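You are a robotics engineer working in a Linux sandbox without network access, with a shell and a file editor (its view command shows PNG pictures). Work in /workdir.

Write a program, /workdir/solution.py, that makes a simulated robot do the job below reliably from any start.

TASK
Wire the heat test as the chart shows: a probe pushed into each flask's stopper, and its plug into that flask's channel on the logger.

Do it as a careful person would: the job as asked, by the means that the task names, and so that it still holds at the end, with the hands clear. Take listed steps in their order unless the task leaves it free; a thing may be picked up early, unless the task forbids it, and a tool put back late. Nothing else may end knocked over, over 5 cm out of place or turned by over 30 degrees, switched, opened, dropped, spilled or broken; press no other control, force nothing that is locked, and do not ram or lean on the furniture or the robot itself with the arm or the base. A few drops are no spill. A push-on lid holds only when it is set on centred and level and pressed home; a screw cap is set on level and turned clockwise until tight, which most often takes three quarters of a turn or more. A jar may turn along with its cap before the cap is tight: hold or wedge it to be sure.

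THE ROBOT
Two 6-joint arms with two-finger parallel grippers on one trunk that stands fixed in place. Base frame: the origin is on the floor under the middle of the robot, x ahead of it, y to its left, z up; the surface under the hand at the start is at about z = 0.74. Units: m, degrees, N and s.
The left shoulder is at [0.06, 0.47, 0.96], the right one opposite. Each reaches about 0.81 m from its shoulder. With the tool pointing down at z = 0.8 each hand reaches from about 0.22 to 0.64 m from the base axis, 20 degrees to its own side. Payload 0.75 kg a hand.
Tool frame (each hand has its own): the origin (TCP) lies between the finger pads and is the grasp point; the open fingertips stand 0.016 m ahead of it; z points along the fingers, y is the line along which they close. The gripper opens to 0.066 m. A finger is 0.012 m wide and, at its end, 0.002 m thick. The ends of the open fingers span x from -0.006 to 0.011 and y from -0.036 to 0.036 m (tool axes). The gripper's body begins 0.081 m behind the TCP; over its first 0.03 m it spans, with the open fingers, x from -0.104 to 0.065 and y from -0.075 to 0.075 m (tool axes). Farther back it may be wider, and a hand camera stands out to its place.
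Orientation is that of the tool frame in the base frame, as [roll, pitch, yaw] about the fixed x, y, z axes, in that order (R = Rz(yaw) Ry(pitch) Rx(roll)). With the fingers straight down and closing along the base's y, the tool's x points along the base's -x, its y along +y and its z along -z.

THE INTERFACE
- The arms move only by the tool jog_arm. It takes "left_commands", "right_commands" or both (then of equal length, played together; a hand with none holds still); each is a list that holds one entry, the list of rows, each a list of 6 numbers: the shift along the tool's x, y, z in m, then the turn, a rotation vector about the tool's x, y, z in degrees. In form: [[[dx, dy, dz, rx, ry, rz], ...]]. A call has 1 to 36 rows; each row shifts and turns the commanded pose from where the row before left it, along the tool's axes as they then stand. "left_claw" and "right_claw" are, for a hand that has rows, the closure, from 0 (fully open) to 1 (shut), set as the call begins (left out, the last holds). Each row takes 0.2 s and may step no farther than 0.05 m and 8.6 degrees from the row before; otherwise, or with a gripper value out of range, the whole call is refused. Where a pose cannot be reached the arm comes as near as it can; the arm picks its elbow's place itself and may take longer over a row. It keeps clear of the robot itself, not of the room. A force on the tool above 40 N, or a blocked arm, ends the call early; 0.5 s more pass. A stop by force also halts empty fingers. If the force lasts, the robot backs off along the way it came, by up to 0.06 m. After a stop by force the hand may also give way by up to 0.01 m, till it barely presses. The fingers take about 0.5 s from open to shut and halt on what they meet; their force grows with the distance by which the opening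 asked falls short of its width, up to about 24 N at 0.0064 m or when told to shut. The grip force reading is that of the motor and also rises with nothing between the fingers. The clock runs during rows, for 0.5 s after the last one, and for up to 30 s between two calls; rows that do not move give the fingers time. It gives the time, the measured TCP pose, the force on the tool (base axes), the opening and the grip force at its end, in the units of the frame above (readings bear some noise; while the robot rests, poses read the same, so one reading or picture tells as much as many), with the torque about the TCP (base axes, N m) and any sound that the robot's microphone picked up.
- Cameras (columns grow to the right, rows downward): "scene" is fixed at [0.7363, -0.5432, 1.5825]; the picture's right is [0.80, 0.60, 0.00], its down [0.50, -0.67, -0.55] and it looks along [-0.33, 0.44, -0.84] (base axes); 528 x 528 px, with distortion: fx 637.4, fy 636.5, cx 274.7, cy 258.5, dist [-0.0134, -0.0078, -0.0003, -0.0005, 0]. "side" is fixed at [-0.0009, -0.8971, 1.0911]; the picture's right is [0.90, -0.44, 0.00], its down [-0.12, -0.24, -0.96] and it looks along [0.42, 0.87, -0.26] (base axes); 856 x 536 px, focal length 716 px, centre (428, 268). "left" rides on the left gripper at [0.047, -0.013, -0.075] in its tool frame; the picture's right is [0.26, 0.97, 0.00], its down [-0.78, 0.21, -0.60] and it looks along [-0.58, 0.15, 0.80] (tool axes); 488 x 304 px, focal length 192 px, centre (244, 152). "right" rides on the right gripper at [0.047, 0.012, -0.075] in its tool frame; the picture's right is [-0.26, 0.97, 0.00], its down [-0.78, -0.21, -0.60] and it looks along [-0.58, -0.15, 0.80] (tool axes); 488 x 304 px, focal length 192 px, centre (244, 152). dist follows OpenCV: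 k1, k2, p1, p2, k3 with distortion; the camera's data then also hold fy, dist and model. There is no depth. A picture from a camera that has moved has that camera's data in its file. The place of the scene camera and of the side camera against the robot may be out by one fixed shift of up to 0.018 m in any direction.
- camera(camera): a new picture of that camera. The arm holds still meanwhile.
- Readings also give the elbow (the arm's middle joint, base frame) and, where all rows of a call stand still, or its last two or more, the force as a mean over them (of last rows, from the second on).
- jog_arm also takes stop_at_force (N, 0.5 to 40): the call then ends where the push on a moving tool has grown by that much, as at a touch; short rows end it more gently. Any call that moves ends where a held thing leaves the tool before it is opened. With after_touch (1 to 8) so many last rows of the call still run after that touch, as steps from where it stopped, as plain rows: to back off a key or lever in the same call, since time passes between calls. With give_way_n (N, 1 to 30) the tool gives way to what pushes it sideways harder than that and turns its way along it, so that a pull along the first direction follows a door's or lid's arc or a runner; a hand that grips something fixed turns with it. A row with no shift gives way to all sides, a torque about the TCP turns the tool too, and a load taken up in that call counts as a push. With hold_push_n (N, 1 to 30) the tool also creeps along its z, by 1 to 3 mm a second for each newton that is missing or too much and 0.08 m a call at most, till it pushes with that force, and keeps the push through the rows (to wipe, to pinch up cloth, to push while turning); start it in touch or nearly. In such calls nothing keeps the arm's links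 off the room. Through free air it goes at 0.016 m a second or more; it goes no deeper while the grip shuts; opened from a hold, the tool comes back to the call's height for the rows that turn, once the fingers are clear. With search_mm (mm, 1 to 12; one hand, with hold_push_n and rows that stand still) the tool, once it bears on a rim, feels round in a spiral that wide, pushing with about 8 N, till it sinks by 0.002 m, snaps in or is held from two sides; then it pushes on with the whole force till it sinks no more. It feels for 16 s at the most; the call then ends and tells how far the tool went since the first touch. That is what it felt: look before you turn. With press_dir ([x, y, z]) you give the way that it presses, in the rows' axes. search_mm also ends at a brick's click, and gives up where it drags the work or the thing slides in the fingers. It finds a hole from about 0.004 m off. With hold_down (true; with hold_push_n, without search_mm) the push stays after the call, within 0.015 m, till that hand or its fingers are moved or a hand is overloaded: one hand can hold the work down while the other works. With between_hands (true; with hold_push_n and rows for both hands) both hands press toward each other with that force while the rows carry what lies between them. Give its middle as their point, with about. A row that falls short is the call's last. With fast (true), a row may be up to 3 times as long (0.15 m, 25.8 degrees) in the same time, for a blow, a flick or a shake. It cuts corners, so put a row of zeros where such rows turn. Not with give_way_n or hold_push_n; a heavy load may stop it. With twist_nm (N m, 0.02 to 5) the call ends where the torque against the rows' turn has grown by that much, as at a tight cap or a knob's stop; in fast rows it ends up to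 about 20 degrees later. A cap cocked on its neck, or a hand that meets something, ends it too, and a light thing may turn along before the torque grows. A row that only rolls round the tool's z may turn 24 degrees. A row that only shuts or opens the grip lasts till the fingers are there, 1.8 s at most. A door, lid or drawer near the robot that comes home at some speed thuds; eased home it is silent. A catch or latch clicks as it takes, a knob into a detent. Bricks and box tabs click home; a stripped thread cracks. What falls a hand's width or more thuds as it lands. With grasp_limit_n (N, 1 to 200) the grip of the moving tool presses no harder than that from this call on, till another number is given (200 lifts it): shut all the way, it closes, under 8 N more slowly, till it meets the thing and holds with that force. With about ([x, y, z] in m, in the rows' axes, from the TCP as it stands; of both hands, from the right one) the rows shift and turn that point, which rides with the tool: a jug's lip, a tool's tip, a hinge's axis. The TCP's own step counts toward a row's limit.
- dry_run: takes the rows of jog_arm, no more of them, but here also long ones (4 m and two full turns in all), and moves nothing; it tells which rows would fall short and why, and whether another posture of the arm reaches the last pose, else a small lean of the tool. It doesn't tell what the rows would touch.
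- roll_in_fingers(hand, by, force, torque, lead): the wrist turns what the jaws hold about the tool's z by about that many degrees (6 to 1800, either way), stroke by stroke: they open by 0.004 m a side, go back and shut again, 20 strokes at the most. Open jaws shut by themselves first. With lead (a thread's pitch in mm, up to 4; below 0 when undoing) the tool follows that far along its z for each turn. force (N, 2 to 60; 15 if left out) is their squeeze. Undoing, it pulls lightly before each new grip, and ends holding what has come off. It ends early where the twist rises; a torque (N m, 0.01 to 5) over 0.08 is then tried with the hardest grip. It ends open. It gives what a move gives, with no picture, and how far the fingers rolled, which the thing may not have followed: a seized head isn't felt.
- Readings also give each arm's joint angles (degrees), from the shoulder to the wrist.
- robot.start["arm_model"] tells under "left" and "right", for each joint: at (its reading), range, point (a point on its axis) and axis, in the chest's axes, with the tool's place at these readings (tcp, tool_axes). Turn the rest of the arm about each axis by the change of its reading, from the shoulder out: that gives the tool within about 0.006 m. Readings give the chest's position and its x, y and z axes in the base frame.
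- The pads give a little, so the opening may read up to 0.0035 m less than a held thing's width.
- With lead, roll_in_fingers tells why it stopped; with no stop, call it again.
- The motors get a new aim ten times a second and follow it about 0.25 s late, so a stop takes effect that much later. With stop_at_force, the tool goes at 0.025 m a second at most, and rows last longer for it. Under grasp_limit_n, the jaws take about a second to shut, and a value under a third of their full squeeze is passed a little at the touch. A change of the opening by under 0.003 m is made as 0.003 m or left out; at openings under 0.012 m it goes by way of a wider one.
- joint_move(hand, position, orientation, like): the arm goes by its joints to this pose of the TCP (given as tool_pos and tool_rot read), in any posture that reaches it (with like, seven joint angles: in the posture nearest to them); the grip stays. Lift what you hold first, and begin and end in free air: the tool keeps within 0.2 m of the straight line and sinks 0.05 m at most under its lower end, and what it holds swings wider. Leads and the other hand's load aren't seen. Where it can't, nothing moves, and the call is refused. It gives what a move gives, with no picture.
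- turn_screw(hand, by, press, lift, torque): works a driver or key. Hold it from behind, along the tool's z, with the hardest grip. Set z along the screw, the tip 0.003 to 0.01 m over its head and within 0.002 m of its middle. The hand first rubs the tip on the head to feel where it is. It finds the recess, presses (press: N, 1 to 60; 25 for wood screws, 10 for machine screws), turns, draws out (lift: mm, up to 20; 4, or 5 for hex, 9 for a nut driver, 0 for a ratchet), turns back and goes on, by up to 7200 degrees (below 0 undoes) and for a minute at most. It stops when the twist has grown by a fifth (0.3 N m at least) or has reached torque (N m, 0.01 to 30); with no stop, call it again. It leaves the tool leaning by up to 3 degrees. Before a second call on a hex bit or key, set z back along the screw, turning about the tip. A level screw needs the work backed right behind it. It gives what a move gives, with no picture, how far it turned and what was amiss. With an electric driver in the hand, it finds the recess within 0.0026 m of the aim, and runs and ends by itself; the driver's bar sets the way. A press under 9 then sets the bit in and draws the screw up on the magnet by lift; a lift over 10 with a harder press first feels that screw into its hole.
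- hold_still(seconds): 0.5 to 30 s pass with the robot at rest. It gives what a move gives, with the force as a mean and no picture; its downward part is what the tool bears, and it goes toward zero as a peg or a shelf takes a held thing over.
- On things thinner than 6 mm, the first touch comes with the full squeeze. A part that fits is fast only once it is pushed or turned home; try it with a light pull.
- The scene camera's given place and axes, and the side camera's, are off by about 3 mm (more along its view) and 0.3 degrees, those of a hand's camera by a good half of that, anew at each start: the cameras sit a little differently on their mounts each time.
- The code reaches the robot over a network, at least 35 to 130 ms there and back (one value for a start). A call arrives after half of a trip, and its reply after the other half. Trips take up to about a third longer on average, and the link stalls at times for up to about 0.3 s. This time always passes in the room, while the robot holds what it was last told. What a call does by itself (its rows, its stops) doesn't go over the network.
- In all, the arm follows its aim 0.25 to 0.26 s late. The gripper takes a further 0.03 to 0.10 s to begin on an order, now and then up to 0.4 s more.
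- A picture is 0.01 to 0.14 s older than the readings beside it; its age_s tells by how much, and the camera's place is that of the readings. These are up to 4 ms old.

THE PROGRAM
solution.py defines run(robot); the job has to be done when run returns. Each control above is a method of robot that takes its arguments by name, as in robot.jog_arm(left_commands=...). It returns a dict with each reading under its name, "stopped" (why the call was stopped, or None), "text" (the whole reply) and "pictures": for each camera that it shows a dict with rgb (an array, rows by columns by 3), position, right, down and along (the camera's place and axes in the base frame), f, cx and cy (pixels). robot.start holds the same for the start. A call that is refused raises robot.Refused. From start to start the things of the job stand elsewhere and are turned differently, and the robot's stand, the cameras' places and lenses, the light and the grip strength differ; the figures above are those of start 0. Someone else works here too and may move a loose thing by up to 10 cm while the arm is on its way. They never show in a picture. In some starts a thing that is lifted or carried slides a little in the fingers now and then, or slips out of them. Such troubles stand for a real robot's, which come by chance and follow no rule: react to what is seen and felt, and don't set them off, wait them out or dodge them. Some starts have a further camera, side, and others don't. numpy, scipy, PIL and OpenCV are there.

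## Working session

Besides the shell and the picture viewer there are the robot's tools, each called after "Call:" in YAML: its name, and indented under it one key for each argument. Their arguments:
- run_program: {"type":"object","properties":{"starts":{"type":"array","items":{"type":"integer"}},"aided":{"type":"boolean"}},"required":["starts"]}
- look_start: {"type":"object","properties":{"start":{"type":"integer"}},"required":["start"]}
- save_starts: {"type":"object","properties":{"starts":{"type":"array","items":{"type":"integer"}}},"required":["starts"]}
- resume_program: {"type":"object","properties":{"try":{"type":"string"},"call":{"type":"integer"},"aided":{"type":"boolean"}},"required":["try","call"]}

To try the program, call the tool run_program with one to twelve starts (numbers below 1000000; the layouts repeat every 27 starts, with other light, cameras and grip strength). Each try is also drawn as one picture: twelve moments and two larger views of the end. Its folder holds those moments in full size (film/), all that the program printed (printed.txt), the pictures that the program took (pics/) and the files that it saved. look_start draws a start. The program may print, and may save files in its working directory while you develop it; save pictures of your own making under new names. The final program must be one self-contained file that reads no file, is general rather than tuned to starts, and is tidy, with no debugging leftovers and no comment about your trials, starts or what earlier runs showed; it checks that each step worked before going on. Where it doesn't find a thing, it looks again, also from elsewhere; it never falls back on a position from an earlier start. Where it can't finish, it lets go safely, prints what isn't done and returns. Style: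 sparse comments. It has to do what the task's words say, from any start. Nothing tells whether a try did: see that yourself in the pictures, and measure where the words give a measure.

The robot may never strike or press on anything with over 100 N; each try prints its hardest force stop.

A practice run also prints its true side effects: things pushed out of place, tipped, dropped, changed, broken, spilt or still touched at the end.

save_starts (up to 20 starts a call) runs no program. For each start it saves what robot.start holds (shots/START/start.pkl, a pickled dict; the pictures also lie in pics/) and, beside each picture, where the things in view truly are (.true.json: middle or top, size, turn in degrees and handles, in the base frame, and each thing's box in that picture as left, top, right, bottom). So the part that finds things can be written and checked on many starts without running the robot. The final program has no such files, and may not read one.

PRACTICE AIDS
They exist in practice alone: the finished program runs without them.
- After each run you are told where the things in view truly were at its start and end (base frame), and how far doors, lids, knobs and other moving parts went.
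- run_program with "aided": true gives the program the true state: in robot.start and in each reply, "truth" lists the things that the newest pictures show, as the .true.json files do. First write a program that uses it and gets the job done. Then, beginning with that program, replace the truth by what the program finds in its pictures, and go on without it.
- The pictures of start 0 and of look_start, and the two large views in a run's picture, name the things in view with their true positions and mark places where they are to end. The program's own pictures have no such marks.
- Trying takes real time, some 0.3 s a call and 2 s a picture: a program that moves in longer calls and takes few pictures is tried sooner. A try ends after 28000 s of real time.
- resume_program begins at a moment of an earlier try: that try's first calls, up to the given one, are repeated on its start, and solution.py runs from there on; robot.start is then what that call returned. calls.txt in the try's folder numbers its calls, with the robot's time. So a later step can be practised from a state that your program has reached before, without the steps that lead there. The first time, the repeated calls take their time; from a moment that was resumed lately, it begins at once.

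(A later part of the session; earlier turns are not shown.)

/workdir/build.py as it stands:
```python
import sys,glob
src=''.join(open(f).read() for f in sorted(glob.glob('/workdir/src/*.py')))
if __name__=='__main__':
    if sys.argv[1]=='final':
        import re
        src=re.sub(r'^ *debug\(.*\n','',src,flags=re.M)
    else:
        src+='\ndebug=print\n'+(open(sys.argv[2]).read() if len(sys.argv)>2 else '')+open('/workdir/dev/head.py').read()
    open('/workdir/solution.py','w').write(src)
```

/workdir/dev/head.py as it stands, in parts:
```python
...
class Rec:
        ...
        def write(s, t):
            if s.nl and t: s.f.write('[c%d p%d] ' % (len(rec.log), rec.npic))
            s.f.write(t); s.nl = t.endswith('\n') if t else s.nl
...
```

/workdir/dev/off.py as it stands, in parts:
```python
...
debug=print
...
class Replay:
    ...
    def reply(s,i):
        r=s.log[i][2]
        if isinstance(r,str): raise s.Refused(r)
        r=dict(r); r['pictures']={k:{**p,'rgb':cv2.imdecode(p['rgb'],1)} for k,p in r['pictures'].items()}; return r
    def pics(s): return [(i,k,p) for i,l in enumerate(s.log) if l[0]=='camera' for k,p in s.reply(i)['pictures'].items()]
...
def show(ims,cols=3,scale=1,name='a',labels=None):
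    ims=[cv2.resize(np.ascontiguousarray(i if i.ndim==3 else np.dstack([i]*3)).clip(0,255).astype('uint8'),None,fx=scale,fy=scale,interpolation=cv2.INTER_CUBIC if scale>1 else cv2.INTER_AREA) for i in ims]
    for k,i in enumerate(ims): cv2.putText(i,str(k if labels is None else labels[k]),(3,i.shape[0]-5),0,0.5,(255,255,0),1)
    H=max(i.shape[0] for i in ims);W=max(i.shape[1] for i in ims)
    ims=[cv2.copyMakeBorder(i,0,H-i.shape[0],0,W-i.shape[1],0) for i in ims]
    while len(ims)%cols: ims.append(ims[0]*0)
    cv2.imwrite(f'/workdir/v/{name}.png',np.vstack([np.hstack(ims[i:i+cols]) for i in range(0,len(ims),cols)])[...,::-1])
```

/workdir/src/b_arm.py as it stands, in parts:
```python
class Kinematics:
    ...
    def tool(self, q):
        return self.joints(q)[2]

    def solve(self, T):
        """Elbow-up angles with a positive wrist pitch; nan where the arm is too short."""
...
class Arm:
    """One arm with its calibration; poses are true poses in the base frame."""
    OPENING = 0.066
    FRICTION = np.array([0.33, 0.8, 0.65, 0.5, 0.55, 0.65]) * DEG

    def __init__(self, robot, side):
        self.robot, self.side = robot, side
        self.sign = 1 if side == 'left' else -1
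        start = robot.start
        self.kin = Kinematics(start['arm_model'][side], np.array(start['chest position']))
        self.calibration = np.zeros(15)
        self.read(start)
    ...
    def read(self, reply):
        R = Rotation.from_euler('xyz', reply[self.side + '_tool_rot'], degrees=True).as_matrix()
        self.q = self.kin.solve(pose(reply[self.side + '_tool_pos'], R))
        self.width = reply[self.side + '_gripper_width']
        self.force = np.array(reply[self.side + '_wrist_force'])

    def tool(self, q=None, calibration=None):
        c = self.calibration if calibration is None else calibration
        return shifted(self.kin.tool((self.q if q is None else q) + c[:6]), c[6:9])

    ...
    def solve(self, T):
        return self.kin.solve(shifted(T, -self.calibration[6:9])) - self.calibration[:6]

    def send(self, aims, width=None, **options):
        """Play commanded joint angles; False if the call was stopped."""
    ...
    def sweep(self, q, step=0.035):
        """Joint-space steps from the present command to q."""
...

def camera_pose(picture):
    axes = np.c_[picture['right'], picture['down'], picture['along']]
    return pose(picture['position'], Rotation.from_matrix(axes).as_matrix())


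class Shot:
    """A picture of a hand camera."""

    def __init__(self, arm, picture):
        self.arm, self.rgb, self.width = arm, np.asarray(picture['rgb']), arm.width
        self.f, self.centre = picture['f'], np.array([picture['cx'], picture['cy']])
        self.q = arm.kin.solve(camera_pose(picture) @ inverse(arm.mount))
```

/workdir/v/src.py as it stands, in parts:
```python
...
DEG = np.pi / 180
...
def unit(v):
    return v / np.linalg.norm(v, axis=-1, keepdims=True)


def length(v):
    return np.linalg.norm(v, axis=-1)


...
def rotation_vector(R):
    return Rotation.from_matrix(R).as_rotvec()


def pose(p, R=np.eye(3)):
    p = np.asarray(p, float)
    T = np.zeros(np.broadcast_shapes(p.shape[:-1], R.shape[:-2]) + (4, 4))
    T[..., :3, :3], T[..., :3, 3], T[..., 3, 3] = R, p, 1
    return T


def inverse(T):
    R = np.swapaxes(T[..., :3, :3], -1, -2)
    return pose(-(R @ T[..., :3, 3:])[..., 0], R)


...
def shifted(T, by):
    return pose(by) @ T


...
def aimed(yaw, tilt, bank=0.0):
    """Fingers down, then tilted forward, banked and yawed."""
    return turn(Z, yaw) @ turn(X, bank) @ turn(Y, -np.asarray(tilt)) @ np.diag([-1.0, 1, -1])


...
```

```bash
cd /workdir; sed -i 's|s.dir=glob.glob(f./workdir/runs/{int(d):03d}_\*.)\[0\]|s.dir=glob.glob("/workdir/runs/"+(f"{int(d):03d}_*" if ":" not in str(d) else "%03d_start%s"%(int(d.split(":")[0]),d.split(":")[1])))[0]|' dev/off.py; grep -v "left \[\|right \[" runs/009_start0/out.txt | sed 's/\[c[0-9]* p[0-9]*\]//' | head -40; python3 - <<'E'
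exec(open('/workdir/dev/off.py').read())
import re
for s in (0,3,10,20):
    t=open(f'runs/009_start{s}/out.txt').read(); t=re.sub(r'\[c\d+ p\d+\]','',t)
    for b in re.findall(r'\[\[(.*?)\]\]',t,flags=re.S):
        A=np.array(b.replace('[',' ').replace(']',' ').split(),float).reshape(-1,10); lag=A[:,:1]-A[:,1:7]
        print(s,'half band',((lag[16]-lag[8])/2).round(2),'bias',((lag[16]+lag[8])/2).round(2),'creep',(A[17]-A[16])[1:7].round(2))
r=Replay('9:3'); show([p['rgb'] for i,k,p in r.pics()],4,0.75)
E
```

```text
 
  [[ 1.5   1.72  1.26  1.75  1.3   1.61  1.37  0.   -0.1  -0.5 ]
 [ 1.    1.23  1.26  1.7   0.75  1.12  0.59 -1.1   0.5  -2.3 ]
 [ 0.5   0.58  1.28  1.23  0.42  0.59  0.36  1.3  -0.9  -3.9 ]
 [ 0.    0.11  0.76  0.88  0.32 -0.22 -0.83  0.6  -0.5  -3.7 ]
 [-0.3  -0.01  0.47  0.52 -0.16 -0.47 -0.73  0.2  -2.5  -2.3 ]
 [-0.6  -0.3  -0.03  0.09 -0.75 -0.56 -0.58  0.6  -0.5  -2.8 ]
 [-0.8  -0.58 -0.1  -0.27 -1.07 -0.63 -0.64  1.6  -0.4  -3.1 ]
 [-0.9  -0.57 -0.26 -0.35 -1.59 -1.08 -0.69  0.4   0.1  -3.6 ]
 [-1.5  -1.6  -0.73 -0.73 -1.33 -1.12 -2.22  0.9   0.1  -2.4 ]
 [-1.   -1.27 -0.77 -0.81 -1.13 -1.16 -1.51  1.7  -2.4  -0.7 ]
 [-0.5  -0.67 -0.81 -0.3  -0.76 -0.94 -0.74 -0.1  -0.8   0.2 ]
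 [ 0.   -0.18 -0.77  0.05 -0.11 -0.61 -0.6   0.6  -1.    1.8 ]
 [ 0.3   0.26 -0.36  0.21 -0.23  0.01  0.25 -1.1   0.7   1.8 ]
 [ 0.6   0.64 -0.19  0.54 -0.16  0.24  0.97  1.2  -0.3   1.2 ]
 [ 0.8   0.79 -0.17  0.93  0.23  0.33  0.98 -0.7  -0.2   0.8 ]
 [ 0.9   0.93  0.09  1.1   0.98  0.38  0.29  0.9   0.8   2.4 ]
 [ 1.5   1.1   0.87  1.38  1.44  1.38  0.67  0.9   0.    2.3 ]
 [ 1.5   1.12  0.89  1.43  1.52  1.34  0.66 -0.2  -0.4   2.  ]]
 
  [[ 1.5   1.54  1.4   1.38  1.25  1.7   1.34  0.3  -0.2  -0.9 ]
 [ 1.    1.1   1.38  1.18  0.91  1.25  1.26 -2.    1.6  -1.7 ]
 [ 0.5   0.73  1.15  0.77  0.23  0.56  0.77  0.9  -0.8  -2.4 ]
 [ 0.    0.21  0.8   0.14 -0.16  0.22  0.22  0.7  -0.5  -2.  ]
 [-0.3  -0.14  0.31 -0.1  -0.56 -0.28  0.07  0.2  -0.6  -1.8 ]
 [-0.6  -0.37  0.14 -0.5  -0.96 -0.46 -0.44  0.7  -0.2  -2.7 ]
 [-0.8  -0.84 -0.2  -0.55 -0.88 -0.75 -0.69  1.2  -1.8  -1.8 ]
 [-0.9  -0.81 -0.21 -0.6  -1.15 -0.75 -0.71 -0.2   0.   -2.4 ]
 [-1.5  -1.44 -1.15 -0.7  -1.71 -1.55 -1.39  0.9  -0.2  -2.4 ]
 [-1.   -1.39 -1.13 -0.84 -1.42 -1.52 -1.3   1.5  -2.3  -0.8 ]
 [-0.5  -0.76 -1.14 -0.79 -0.93 -0.82 -0.73  0.    0.6   1.3 ]
 [ 0.   -0.27 -0.69 -0.49 -0.61 -0.29 -0.3  -0.2  -0.8   0.7 ]
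 [ 0.3   0.01 -0.69  0.24 -0.12 -0.23  0.13 -0.4  -0.3   0.8 ]
 [ 0.6   0.62 -0.36  0.3  -0.06  0.1   0.55  0.8  -0.1   1.2 ]
 [ 0.8   0.67 -0.18  0.65  0.61  0.37  0.8   0.5   0.    1.9 ]
 [ 0.9   0.93 -0.1   0.68  0.62  0.64  0.91 -0.5  -0.4   1.8 ]
 [ 1.5   1.38  0.71  1.16  0.99  1.08  1.41  0.8   0.1   1.4 ]
 [ 1.5   1.38  0.74  1.19  1.03  1.12  1.44  0.8   0.3   1.1 ]]
 
  [[ 1.5   1.84  1.37  2.26  1.39  1.79  2.01 -2.5  -3.4  -1.4 ]
0 half band [0.15 0.7  0.45 0.12 0.25 0.05] bias [ 0.25 -0.07 -0.32 -0.05 -0.13  0.78] creep [ 0.02  0.02  0.05  0.08 -0.04 -0.01]
0 half band [0.09 0.57 0.57 0.15 0.18 0.1 ] bias [ 0.03  0.22 -0.23  0.36  0.24 -0.01] creep [0.   0.03 0.03 0.04 0.04 0.03]
0 half band [ 0.2   0.76  0.43 -0.01  0.36  0.3 ] bias [-0.13 -0.2  -0.08  0.05 -0.2  -0.25] creep [-0.02 -0.04  0.09  0.25  0.06 -0.26]
0 half band [0.07 0.78 0.34 0.15 0.31 0.07] bias [-0.13 -0.13 -0.06  0.19  0.13 -0.06] creep [0.   0.04 0.05 0.04 0.05 0.06]
3 half band [0.2  0.58 0.54 0.16 0.08 0.19] bias [ 0.21 -0.21 -0.18 -0.59 -0.34  0.38] creep [ 0.09  0.08  0.14  0.05 -0.2   0.14]
3 half band [0.17 0.79 0.36 0.15 0.26 0.03] bias [ 0.1  -0.28  0.11 -0.27 -0.21  0.09] creep [ 0.01 -0.03  0.07  0.   -0.04 -0.02]
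3 half band [ 0.14  0.72  0.32  0.32  0.45 -0.05] bias [ 0.2   0.2  -0.4  -0.58  0.44  0.21] creep [ 0.07  0.05 -0.01 -0.05  0.21  0.18]
3 half band [0.09 0.8  0.37 0.25 0.32 0.04] bias [-0.02  0.13 -0.07 -0.2   0.23  0.21] creep [ 0.03  0.05  0.09 -0.03 -0.03  0.08]
10 half band [0.06 0.72 0.47 0.17 0.24 0.07] bias [ 0.04 -0.15 -0.03  0.28 -0.3  -0.09] creep [ 0.   -0.01  0.09  0.12 -0.04 -0.06]
10 half band [0.04 0.79 0.45 0.29 0.25 0.02] bias [ 0.06  0.01  0.02  0.17 -0.04  0.11] creep [ 0.    0.2   0.1   0.26  0.16 -0.04]
10 half band [ 0.1   0.74  0.24  0.37  0.25 -0.27] bias [ 0.01  0.1  -0.4  -0.19  0.17 -0.27] creep [ 0.02  0.07  0.06 -0.01 -0.02  0.  ]
10 half band [0.12 0.73 0.26 0.19 0.22 0.08] bias [-0.01  0.06 -0.18 -0.17  0.17  0.01] creep [ 0.01  0.15  0.03  0.03  0.09 -0.01]
20 half band [-0.01  0.81  0.2   0.23  0.34  0.06] bias [-0.12  0.22 -0.28  0.64  0.12 -0.26] creep [ 0.08  0.06  0.05 -0.06  0.13  0.08]
20 half band [0.16 0.68 0.28 0.24 0.35 0.14] bias [ 0.15  0.18 -0.24  0.26  0.16 -0.05] creep [ 0.01 -0.01  0.1   0.13 -0.05  0.06]
20 half band [0.21 0.68 0.41 0.18 0.33 0.02] bias [-0.13 -0.06  0.02 -0.06 -0.52  0.03] creep [ 0.02  0.06  0.07  0.34  0.04 -0.13]
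20 half band [0.17 0.78 0.37 0.18 0.24 0.18] bias [-0.15 -0.15 -0.02  0.17 -0.11 -0.09] creep [ 0.03 -0.07  0.13 -0.04 -0.08 -0.03]
```

View /workdir/v/a.png

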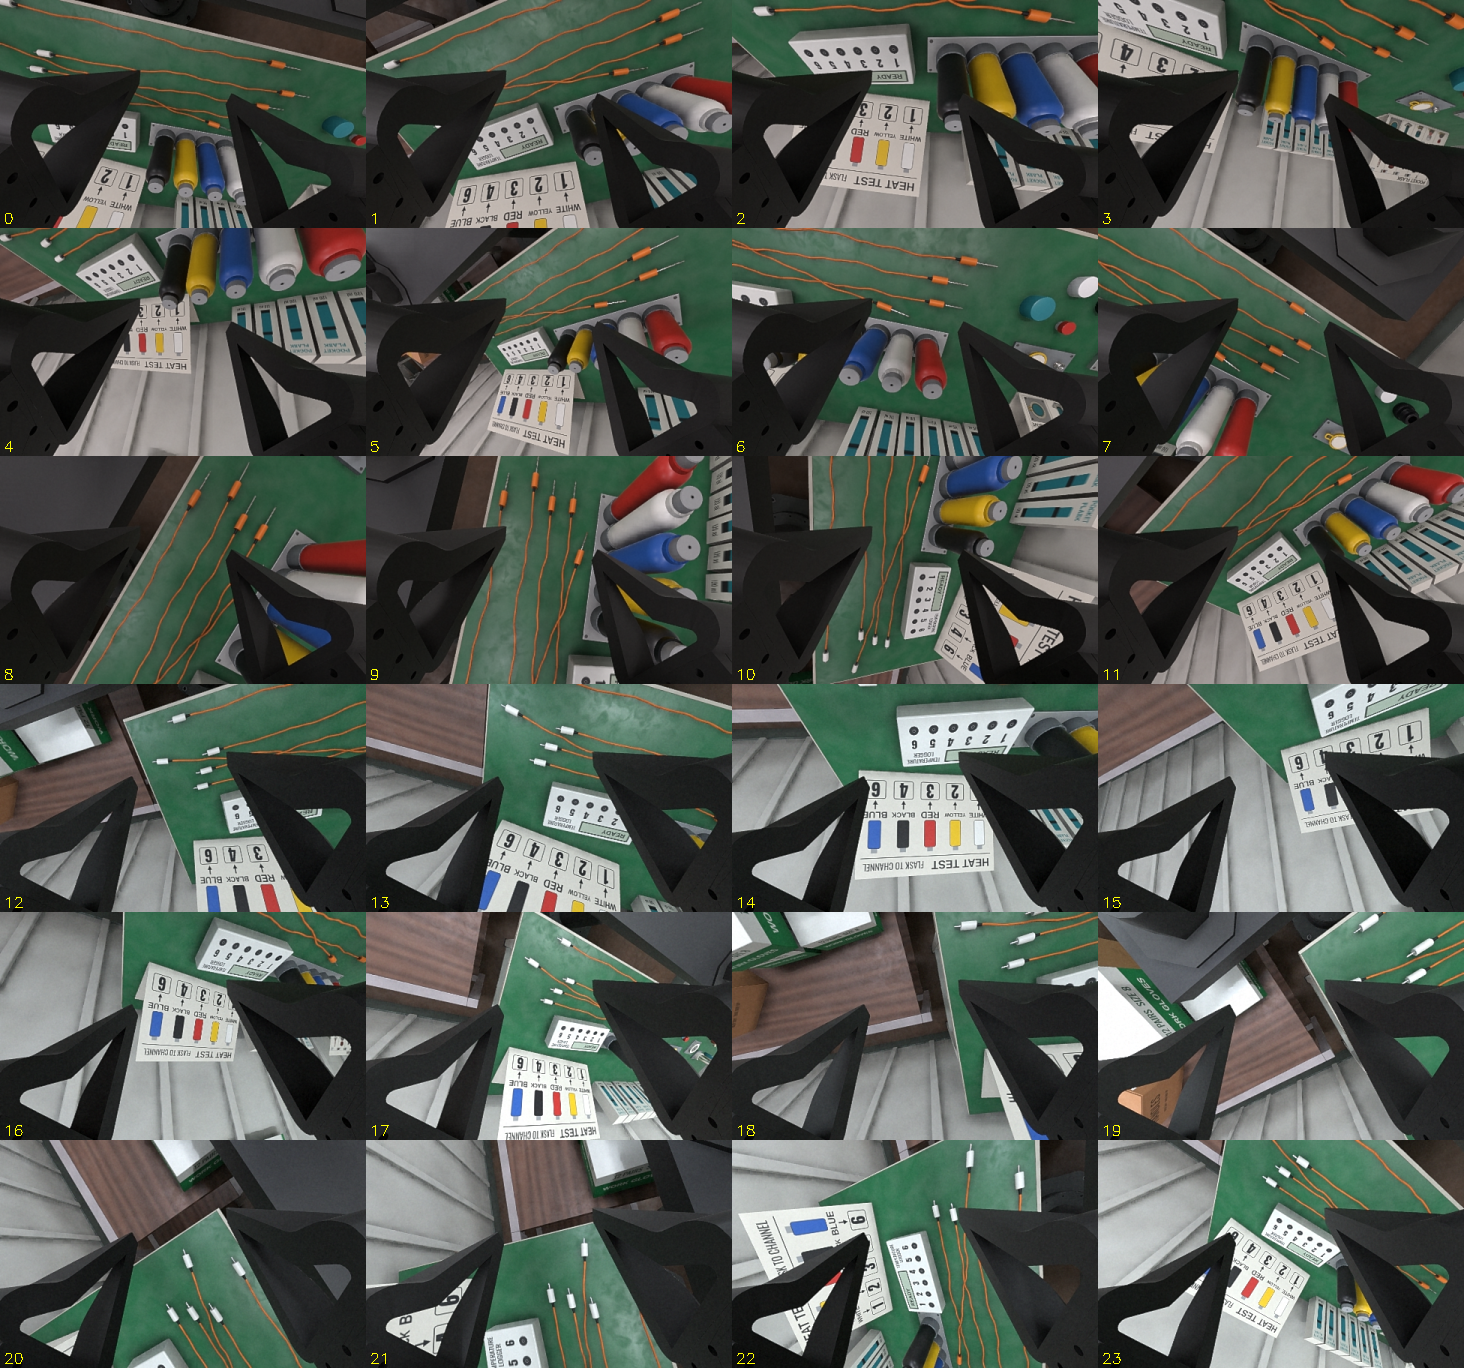

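```bash
cd /workdir; cat > dev/e2.py <<'E'
def run(robot):
    a=Arm(robot,'left')
    T=pose([0.45,0.2,1.03],aimed(-0.2,49*DEG)); a.send(a.sweep(a.solve(T)))
    def test(tag,step,rows=1,n=14,**kw):
        out=[]
        for i in range(n):
            C=a.kin.tool(a.aim); a.send([a.solve(shifted(C,np.array(step)*(k+1)/rows)) for k in range(rows)],**kw)
            C=a.kin.tool(a.aim); M=a.tool(); out.append(np.r_[(M[:3,3]-C[:3,3])*1e3,rotation_vector(M[:3,:3]@C[:3,:3].T)/DEG])
        out=np.array(out); print(tag,'mean',out.mean(0).round(2),'sd',out[2:].std(0).round(2),'sd diff',(np.diff(out[2:],axis=0).std(0)/1.414).round(2)); print('    y',out[:,1].round(1),'x',out[:,0].round(1))
    test('zero',[0,0,0]); test('1um',[0,0,1e-6]); test('20um',[0,0,2e-5]); test('0.1mm',[0,0,1e-4]); test('0.3mm',[0,0,3e-4]); test('1mm',[0,0,1e-3]); test('3mm',[0,0,3e-3])
    test('-3mm x6rows',[0,0,-3e-3],6); test('0.3mm x3rows',[0,0,-3e-4],3); test('1mm stop',[0,0,-1e-3],stop_at_force=20); test('zero x5',[0,0,0],5)
    print(robot.last['text'])
E
python3 build.py dev dev/e2.py
```

```text
(no output)
```

Call:
run_program:
  starts: [21]
  aided: true

```text
start 21: the program ran to its end; ended at 153 s after 155 calls; force stops 0; side effects: none; picture: runs/010_start21/film.png
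truly, at the start (base frame, m): probe lead middle [0.222, -0.001, 0.743]; temperature probe middle [0.225, 0.343, 0.747], turned -1.0 degrees; logger plug middle [0.214, -0.324, 0.747], turned 179.0 degrees; probe lead middle [0.266, 0.007, 0.743]; temperature probe middle [0.271, 0.339, 0.747], turned -1.0 degrees; logger plug middle [0.258, -0.304, 0.747], turned 179.0 degrees; probe lead middle [0.308, -0.008, 0.743]; temperature probe middle [0.307, 0.336, 0.747], turned 0.0 degrees; logger plug middle [0.307, -0.331, 0.747], turned 180.0 degrees; probe lead middle [0.35, 0.002, 0.743]; temperature probe middle [0.344, 0.334, 0.747], turned 1.0 degrees; logger plug middle [0.352, -0.309, 0.747], turned -179.0 degrees; probe lead middle [0.391, -0.008, 0.743]; temperature probe middle [0.387, 0.336, 0.747], turned 0.0 degrees; logger plug middle [0.387, -0.331, 0.747], turned 180.0 degrees; test flask middle [0.495, 0.102, 0.839], turned -90.0 degrees
truly, at the end (base frame, m): probe lead middle [0.222, -0.001, 0.743]; temperature probe middle [0.225, 0.343, 0.747], turned -1.0 degrees; logger plug middle [0.214, -0.324, 0.747], turned 179.0 degrees; probe lead middle [0.266, 0.007, 0.743]; temperature probe middle [0.271, 0.339, 0.747], turned -1.0 degrees; logger plug middle [0.258, -0.304, 0.747], turned 179.0 degrees; probe lead middle [0.308, -0.008, 0.743]; temperature probe middle [0.307, 0.336, 0.747], turned 0.0 degrees; logger plug middle [0.307, -0.331, 0.747], turned 180.0 degrees; probe lead middle [0.35, 0.002, 0.743]; temperature probe middle [0.344, 0.334, 0.747], turned 1.0 degrees; logger plug middle [0.352, -0.309, 0.747], turned -179.0 degrees; probe lead middle [0.391, -0.008, 0.743]; temperature probe middle [0.387, 0.336, 0.747], turned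 0.0 degrees; logger plug middle [0.387, -0.331, 0.747], turned 180.0 degrees; test flask middle [0.495, 0.168, 0.839], turned -90.0 degrees
```

```bash
cd /workdir; cat runs/010_start21/out.txt | sed 's/\[c[0-9]* p[0-9]*\]//' | cut -c1-260 | head -45
```

```text
 zero mean [-0.03 -1.39 -4.71  0.02  0.91  0.08] sd [0.08 0.25 0.13 0.03 0.03 0.04] sd diff [0.04 0.05 0.04 0.01 0.02 0.02]
     y [-1.9 -1.8 -1.7 -1.6 -1.6 -1.5 -1.4 -1.4 -1.2 -1.2 -1.1 -1.  -1.  -1. ] x [ 0.2  0.1  0.1  0.   0.  -0.  -0.1 -0.1  0.  -0.1 -0.1 -0.1 -0.1 -0.2]
 1um mean [-0.52 -0.66 -3.76 -0.05  0.8   0.11] sd [0.18 0.17 0.27 0.02 0.04 0.03] sd diff [0.1  0.05 0.1  0.01 0.02 0.03]
     y [-0.9 -0.9 -0.8 -0.8 -0.8 -0.7 -0.7 -0.7 -0.6 -0.6 -0.6 -0.5 -0.3 -0.3] x [-0.2 -0.2 -0.2 -0.2 -0.6 -0.7 -0.7 -0.7 -0.7 -0.7 -0.7 -0.7 -0.5 -0.5]
 20um mean [-0.61 -0.16 -2.99 -0.13  0.71  0.08] sd [0.09 0.05 0.29 0.01 0.05 0.04] sd diff [0.03 0.04 0.08 0.   0.02 0.02]
     y [-0.3 -0.2 -0.2 -0.2 -0.2 -0.1 -0.1 -0.2 -0.2 -0.2 -0.1 -0.1 -0.1 -0.1] x [-0.5 -0.5 -0.5 -0.5 -0.5 -0.5 -0.6 -0.7 -0.7 -0.7 -0.7 -0.7 -0.7 -0.7]
 0.1mm mean [-0.64  0.15 -3.23 -0.15  0.64  0.15] sd [0.06 0.12 0.37 0.02 0.   0.03] sd diff [0.05 0.03 0.05 0.01 0.   0.02]
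     y [-0.1  0.   0.   0.   0.   0.1  0.2  0.2  0.2  0.3  0.3  0.3  0.3  0.3] x [-0.7 -0.7 -0.7 -0.7 -0.7 -0.7 -0.5 -0.6 -0.6 -0.6 -0.6 -0.6 -0.6 -0.6]
 0.3mm mean [-0.96  0.49 -5.54 -0.07  0.75  0.05] sd [0.19 0.08 0.71 0.1  0.08 0.05] sd diff [0.09 0.09 0.12 0.05 0.05 0.05]
     y [0.3 0.4 0.4 0.6 0.6 0.6 0.4 0.5 0.5 0.5 0.5 0.6 0.4 0.6] x [-0.6 -0.6 -0.6 -0.9 -0.9 -0.9 -0.9 -1.1 -1.1 -1.1 -1.1 -1.  -1.2 -1.4]
 1mm mean [-1.46  0.82 -9.58  0.26  1.08  0.09] sd [0.27 0.29 0.91 0.11 0.1  0.07] sd diff [0.17 0.21 0.3  0.04 0.03 0.07]
     y [0.8 0.7 0.8 0.7 0.5 0.2 0.6 1.1 1.1 1.1 1.  1.2 0.7 1. ] x [-1.2 -1.3 -1.3 -1.3 -1.  -1.2 -1.3 -1.7 -1.7 -1.7 -1.7 -2.  -1.5 -1.6]
 3mm mean [-1.15  0.45 -9.99  0.37  1.19  0.07] sd [0.31 0.41 0.38 0.03 0.05 0.07] sd diff [0.28 0.34 0.49 0.04 0.04 0.06]
     y [ 1.3  0.5  0.3  1.  -0.1 -0.2 -0.4  0.4  0.6  0.8  0.8  0.6  0.4  0.3] x [-1.5 -0.8 -1.1 -1.6 -0.8 -0.8 -0.5 -1.2 -1.5 -1.5 -1.2 -1.4 -1.1 -1.1]
 -3mm x6rows mean [-1.65  0.99  1.61 -0.43  0.39  0.17] sd [1.13 0.64 2.37 0.19 0.21 0.06] sd diff [0.17 0.29 0.63 0.05 0.05 0.07]
     y [-0.1 -0.5  0.1  0.5  0.7  0.5  1.1  1.3  1.7  0.9  1.6  2.1  1.9  2. ] x [-0.6 -0.1 -0.2 -0.5 -0.6 -1.2 -1.4 -1.4 -1.7 -2.5 -3.  -3.  -3.2 -3.7]
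 0.3mm x3rows mean [-3.76  1.06  4.29 -0.76  0.04  0.11] sd [0.19 0.16 0.35 0.04 0.05 0.05] sd diff [0.09 0.14 0.29 0.03 0.03 0.04]
     y [2.1 1.1 1.  1.1 1.2 1.  0.8 0.7 1.1 1.1 0.9 1.1 1.  0.7] x [-3.7 -4.  -4.1 -3.9 -3.8 -3.8 -3.9 -3.9 -3.6 -3.7 -3.8 -3.6 -3.5 -3.4]
 1mm stop mean [-3.37  0.98  4.11 -0.8  -0.04  0.13] sd [0.16 0.2  0.36 0.02 0.   0.08] sd diff [0.12 0.12 0.34 0.02 0.   0.08]
     y [0.8 0.6 0.6 0.7 1.  1.  1.1 1.3 1.3 0.9 1.  1.1 1.1 1.2] x [-3.2 -3.2 -3.3 -3.4 -3.6 -3.5 -3.6 -3.4 -3.2 -3.3 -3.6 -3.5 -3.3 -3.1]
 zero x5 mean [-3.57  1.31  1.65 -0.64  0.15  0.17] sd [0.15 0.07 0.73 0.06 0.05 0.05] sd diff [0.04 0.04 0.05 0.02 0.03 0.04]
     y [1.2 1.3 1.3 1.3 1.4 1.4 1.4 1.4 1.3 1.3 1.3 1.3 1.2 1.2] x [-3.2 -3.3 -3.3 -3.4 -3.5 -3.6 -3.6 -3.7 -3.7 -3.7 -3.7 -3.7 -3.8 -3.8]
 clock: 152.5
left_tool_pos: [0.4462, 0.2012, 1.0319]
left_tool_rot: [-179.1, 48.9, 169.3]
left_wrist_force: [-0.9, 0.5, 0.6]
left_mean force: [-0.64, 0.43, 0.88]
left_ft_torque: [-0.04, 0.01, 0.04]
left_gripper_width: 0.0659
left_grasp_force: 0.0
left_joint angles: [44.9, -1.1, 0.0, 110.1, -44.5, 35.8, 62.5]
left_elbow: [0.0981, 0.432, 1.261]
right_tool_pos: [0.3091, -0.1717, 1.0889]
right_tool_rot: [-179.5, -0.4, -179.7]
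right_wrist_force: [0.0, -0.7, -0.2]
right_mean force: [0.22, 0.14, -0.06]
right_ft_torque: [0.0, -0.04, 0.01]
right_gripper_width: 0.0659
right_grasp_force: 0.0
right_joint angles: [50.2, 6.5, 0.0, 76.3, 0.0, 97.8, 49.8]
right_elbow: [0.1201, -0.398, 1.251]
left joints allow a turn about the tool's z of: [230.0, -110.0]
chest position: [0.0001, 0.0, 0.9599]
chest axes: [[1.0, 0.0, 0.0], [0.0, 1.0, 0.0], [0.0, 0.0, 1.0]]
```

```bash
cd /workdir; python3 - <<'E'
s=open('src/b_arm.py').read()
s=s[:s.index('def camera_pose')].rstrip()+'\n'
s=s.replace("[0.33, 0.8, 0.65, 0.5, 0.55, 0.65]","[0.12, 0.72, 0.36, 0.18, 0.26, 0.08]")
open('src/b_arm.py','w').write(s)
E
cat > src/c_shot.py <<'E'


def camera_pose(picture):
    axes = np.c_[picture['right'], picture['down'], picture['along']]
    return pose(picture['position'], Rotation.from_matrix(axes).as_matrix())


class Shot:
    """A picture of a hand camera."""

    def __init__(self, arm, picture):
        self.arm, self.width = arm, arm.width
        self.rgb = np.asarray(picture['rgb'], np.float32)
        self.f, self.centre = picture['f'], np.array([picture['cx'] - 0.5, picture['cy'] - 0.5])
        self.q = arm.kin.solve(camera_pose(picture) @ inverse(arm.mount))
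        self.locate()

    def locate(self):
        self.tool = self.arm.tool(self.q)
        self.pose = self.tool @ self.arm.eye()
        self.origin = self.pose[:3, 3]

    def sight(self, pixels):
        """Lines of sight in the camera's frame."""
        flat = (np.asarray(pixels) - self.centre) / self.f
        return unit(np.concatenate([flat, np.ones_like(flat[..., :1])], -1))

    def rays(self, pixels):
        return self.sight(pixels) @ self.pose[:3, :3].T

    def project(self, points):
        p = (points - self.origin) @ self.pose[:3, :3]
        return self.centre + self.f * p[..., :2] / np.maximum(p[..., 2:], 1e-3)

    def at_height(self, pixels, z):
        rays = self.rays(pixels)
        return self.origin + rays * (z - self.origin[2]) / rays[..., 2:]

    def free(self, pixels):
        """Which pixels lie in the picture and clear of the fingers."""
        eye = self.arm.eye()
        rays, (x, y, z) = self.sight(pixels) @ eye[:3, :3].T, eye[:3, 3]
        near = (0.015 - 0.36 * z - x) / np.minimum(rays[..., 0] + 0.36 * rays[..., 2], -1e-3)
        far = (-0.010 + 0.36 * z - x) / np.minimum(rays[..., 0] - 0.36 * rays[..., 2], -1e-3)
        aside = np.maximum(abs(y + near * rays[..., 1]), abs(y + far * rays[..., 1]))
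        inside = (abs(pixels - self.centre) < self.centre - 1).all(-1)
        return inside & ((z + near * rays[..., 2] > 0.021) | (aside < self.width / 2 - 0.002))

    def sees(self, points):
        return self.free(self.project(points))

    def sample(self, points, image=None):
        """Colours where these points appear."""
        pixels = self.project(points).astype(np.float32)
        image = self.rgb if image is None else image
        grid = pixels if pixels.ndim == 3 else pixels.reshape(-1, 1, 2)
        values = cv2.remap(image, grid, None, cv2.INTER_LINEAR, borderMode=cv2.BORDER_REPLICATE)
        return values.reshape(pixels.shape[:-1] + image.shape[2:])


def features(shot):
    grey = np.sqrt(shot.rgb.mean(2) * 255).astype(np.uint8)
    sift = cv2.SIFT_create(contrastThreshold=0.02, enable_precise_upscale=True)
    points, words = sift.detectAndCompute(grey, None)
    pixels = np.array([p.pt for p in points])
    keep = shot.free(pixels) & shot.free(pixels + [0, 6]) & np.array([p.size < 9 for p in points])
    words = words[keep]
    return shot.sight(pixels[keep]), np.sqrt(words / words.sum(1, keepdims=True))


def calibrate(arms, shots):
    """Fit joint offsets, base shifts and camera mounts so that matched lines of sight meet.

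    Returns the number of matches that agree for each arm.
    """
    found = [features(shot) for shot in shots]
    first, second, a, b = [], [], [], []
    for i, (sights_i, words_i) in enumerate(found):
        for j, (sights_j, words_j) in enumerate(found[:i]):
            gap = np.sqrt(np.maximum(2 - 2 * words_i @ words_j.T, 0))
            best, own = gap.argmin(1), np.arange(len(gap))
            two = np.partition(gap, 1, axis=1)
            good = (two[:, 0] < 0.8 * two[:, 1]) & (gap.argmin(0)[best] == own)
            if good.sum() >= 8:
                first += [i] * good.sum()
                second += [j] * good.sum()
                a.append(sights_i[good])
                b.append(sights_j[best[good]])
    if not a:
        return [0] * len(arms)
    first, second, a, b = np.array(first), np.array(second), np.vstack(a), np.vstack(b)
    owner = np.array([arms.index(shot.arm) for shot in shots])
    q = np.array([shot.q for shot in shots])
    spread = np.tile([1.5 * DEG] * 6 + [0.003] * 3 + [0.0015] * 3 + [0.3 * DEG] * 3, len(arms))

    def misses(x):
        cameras = np.zeros((len(shots), 4, 4))
        for k, (arm, c) in enumerate(zip(arms, (x * spread).reshape(len(arms), -1))):
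            cameras[owner == k] = arm.tool(q[owner == k], c) @ arm.eye(c)
        u = np.einsum('nij,nj->ni', cameras[first, :3, :3], a)
        v = np.einsum('nij,nj->ni', cameras[second, :3, :3], b)
        base = cameras[second, :3, 3] - cameras[first, :3, 3]
        across = np.cross(base, u), np.cross(base, v)
        return shots[0].f * (across[0] * v).sum(1) / np.hypot(*map(length, across))

    x = np.zeros(len(spread))
    for scale in np.geomspace(8, 0.5, 16):
        miss = misses(x)
        slope = np.stack([(misses(x + 1e-3 * e) - miss) / 1e-3 for e in np.eye(len(x))], 1)
        weight = 1 / (1 + (miss / scale) ** 2) ** 2 / (2 * scale) ** 2
        x -= np.linalg.solve(slope.T * weight @ slope + np.eye(len(x)), slope.T * weight @ miss + x)
    for arm, c in zip(arms, (x * spread).reshape(len(arms), -1)):
        arm.calibration = c
    for shot in shots:
        shot.locate()
    agree = abs(misses(x)) < 1
    debug('calibration', len(agree), agree.sum(), np.median(abs(misses(x)[agree])), '\n', (x * spread).reshape(2, -1) / ([DEG] * 6 + [1e-3] * 6 + [DEG] * 3))
    return [int((agree & (owner[first] == k) & (owner[second] == k)).sum()) for k in range(len(arms))]
E
cat >> dev/off.py <<'E'
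def load(d):
    r=Replay(d); arms=[Arm(r,s) for s in('left','right')]; shots=[]
    for i,(name,kw,rep) in enumerate(r.log):
        if name=='camera' and kw['camera'] in('left','right'):
            a=arms[kw['camera']=='right']; s=Shot(a,r.reply(i)['pictures'][a.side]); s.truth=rep.get('truth'); s.call=i; shots.append(s)
        elif isinstance(rep,dict) and 'left_tool_pos' in rep:
            for a in arms: a.read(rep)
    return r,arms,shots
def grid(x0,x1,y0,y1,z,res):
    Xs,Ys=np.meshgrid(np.arange(x1,x0,-res),np.arange(y1,y0,-res),indexing='ij'); return np.dstack([Xs,Ys,Xs*0+z])
E
python3 - <<'E'
exec(open('/workdir/dev/off.py').read())
np.set_printoptions(precision=2)
ims=[]
for s in (0,3,10,20):
    r,arms,shots=load(f'9:{s}'); t=time.time(); print(calibrate(arms,shots),time.time()-t)
    G=grid(0.15,0.65,-0.6,0.6,0.745,0.0015)
    A=np.array([np.where(sh.sees(G)[...,None]&(length(G-sh.origin)<0.5)[...,None],sh.sample(G),np.nan) for sh in shots]); im=np.nan_to_num(np.nanmean(A,0))
    for t in r.start['truth']:
        if t['name']!='probe lead': cv2.circle(im,(round((0.6-t['centre'][1])/0.0015),round((0.65-t['centre'][0])/0.0015)),1,(0,0,255),-1)
    ims.append(im)
P=np.dstack(np.meshgrid(np.arange(488.),np.arange(304.)))
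ims+=[np.hstack([sh.rgb*0.7+70*sh.free(P)[...,None] for sh in (shots[5],shots[14])])[:,:800]]
show(ims,2)
E
```

```text
calibration 7124 3224 0.18340625663945428 
 [[-0.19  0.48  0.16 -0.08 -1.58  0.52 -0.01  0.26  0.64 -0.96 -1.19  0.43  0.05 -0.14 -0.04]
 [ 0.16  0.3   0.25 -1.74  0.44 -0.98  0.01 -0.26 -0.64  0.73 -0.38  0.11  0.16 -0.01 -0.08]]
[792, 1891] 2.3566527366638184
calibration 4049 2125 0.1649853683290088 
 [[ 0.5  -0.14 -0.39 -2.49 -1.38  3.81  0.15  0.69  0.15 -1.14 -0.1  -2.57  0.03 -0.28  0.03]
 [ 0.11 -0.18  0.11 -2.02 -0.18  1.19 -0.15 -0.69 -0.15  2.13  0.09  0.46 -0.08  0.17  0.1 ]]
[708, 782] 1.5456111431121826
calibration 5998 2913 0.138095386599596 
 [[ 0.71  0.04  0.22 -1.01  2.19  5.32  0.65  0.39 -0.45  0.16  0.66  0.74  0.08 -0.09  0.19]
 [ 1.94  0.28  0.13 -4.33 -0.38  1.84 -0.65 -0.39  0.45  0.04  0.47  2.62 -0.1  -0.13 -0.  ]]
[721, 1405] 2.0746045112609863
calibration 3057 1476 0.18557806801100207 
 [[ 0.38  0.26 -0.37 -2.32 -2.08 -2.94 -0.17  0.33  0.58 -1.17  0.25  1.58  0.06 -0.02 -0.11]
 [-1.06 -0.33  0.2   1.24  0.09 -0.34  0.17 -0.33 -0.58  0.23 -0.89 -3.28 -0.1   0.09  0.05]]
[558, 566] 1.381558895111084<stdin>:7: RuntimeWarning: Mean of empty slice
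```

View /workdir/v/a.png

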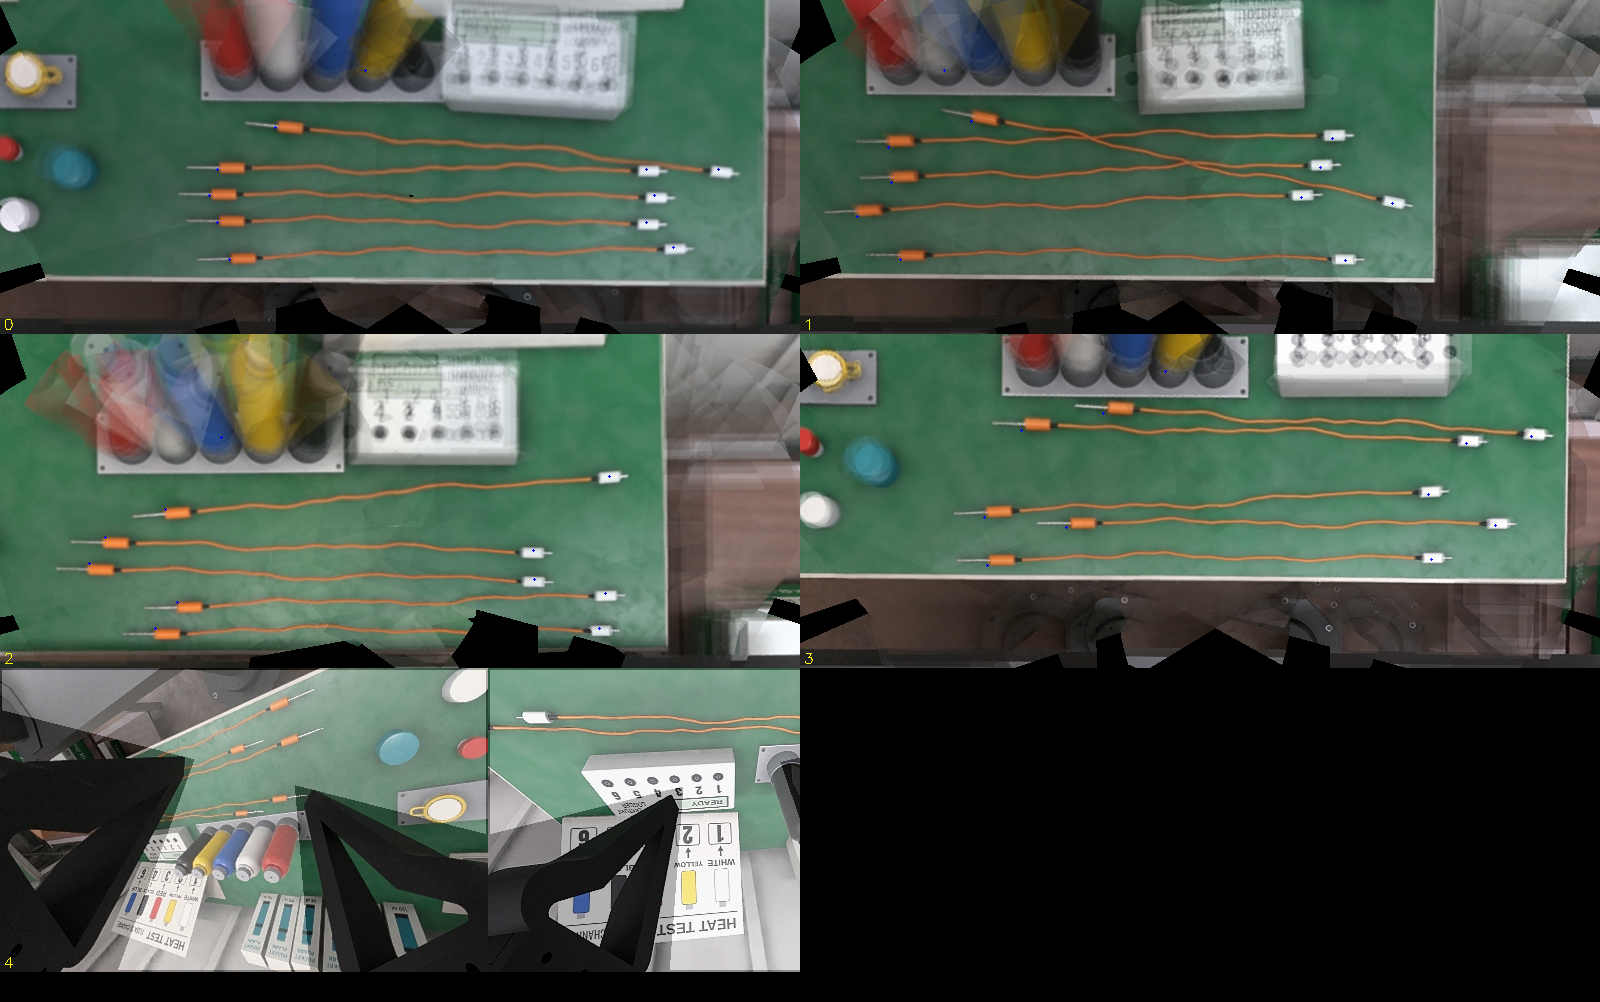

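```bash
cd /workdir; python3 - <<'E'
exec(open('/workdir/dev/off.py').read())
L,st=pickle.load(open('runs/008_start21/log.pkl','rb'))
ls=[p for p in L if p['cam']=='left']
show([ls[i]['rgb'][:190,215:305] for i in (1,4,6,7,8,9,10,11,12,14)],5,3.4)
print({(k,p['f'],p['cx'],p['cy'],'dist' in p,p['rgb'].shape) for s in range(27) for k,p in pickle.load(open(f'shots/{s}/start.pkl','rb'))['pictures'].items() if k in('left','right')})
E
```

```text
{('left', 191.5, 244.0, 152.0, False, (304, 488, 3)), ('right', 191.5, 244.0, 152.0, False, (304, 488, 3))}
```

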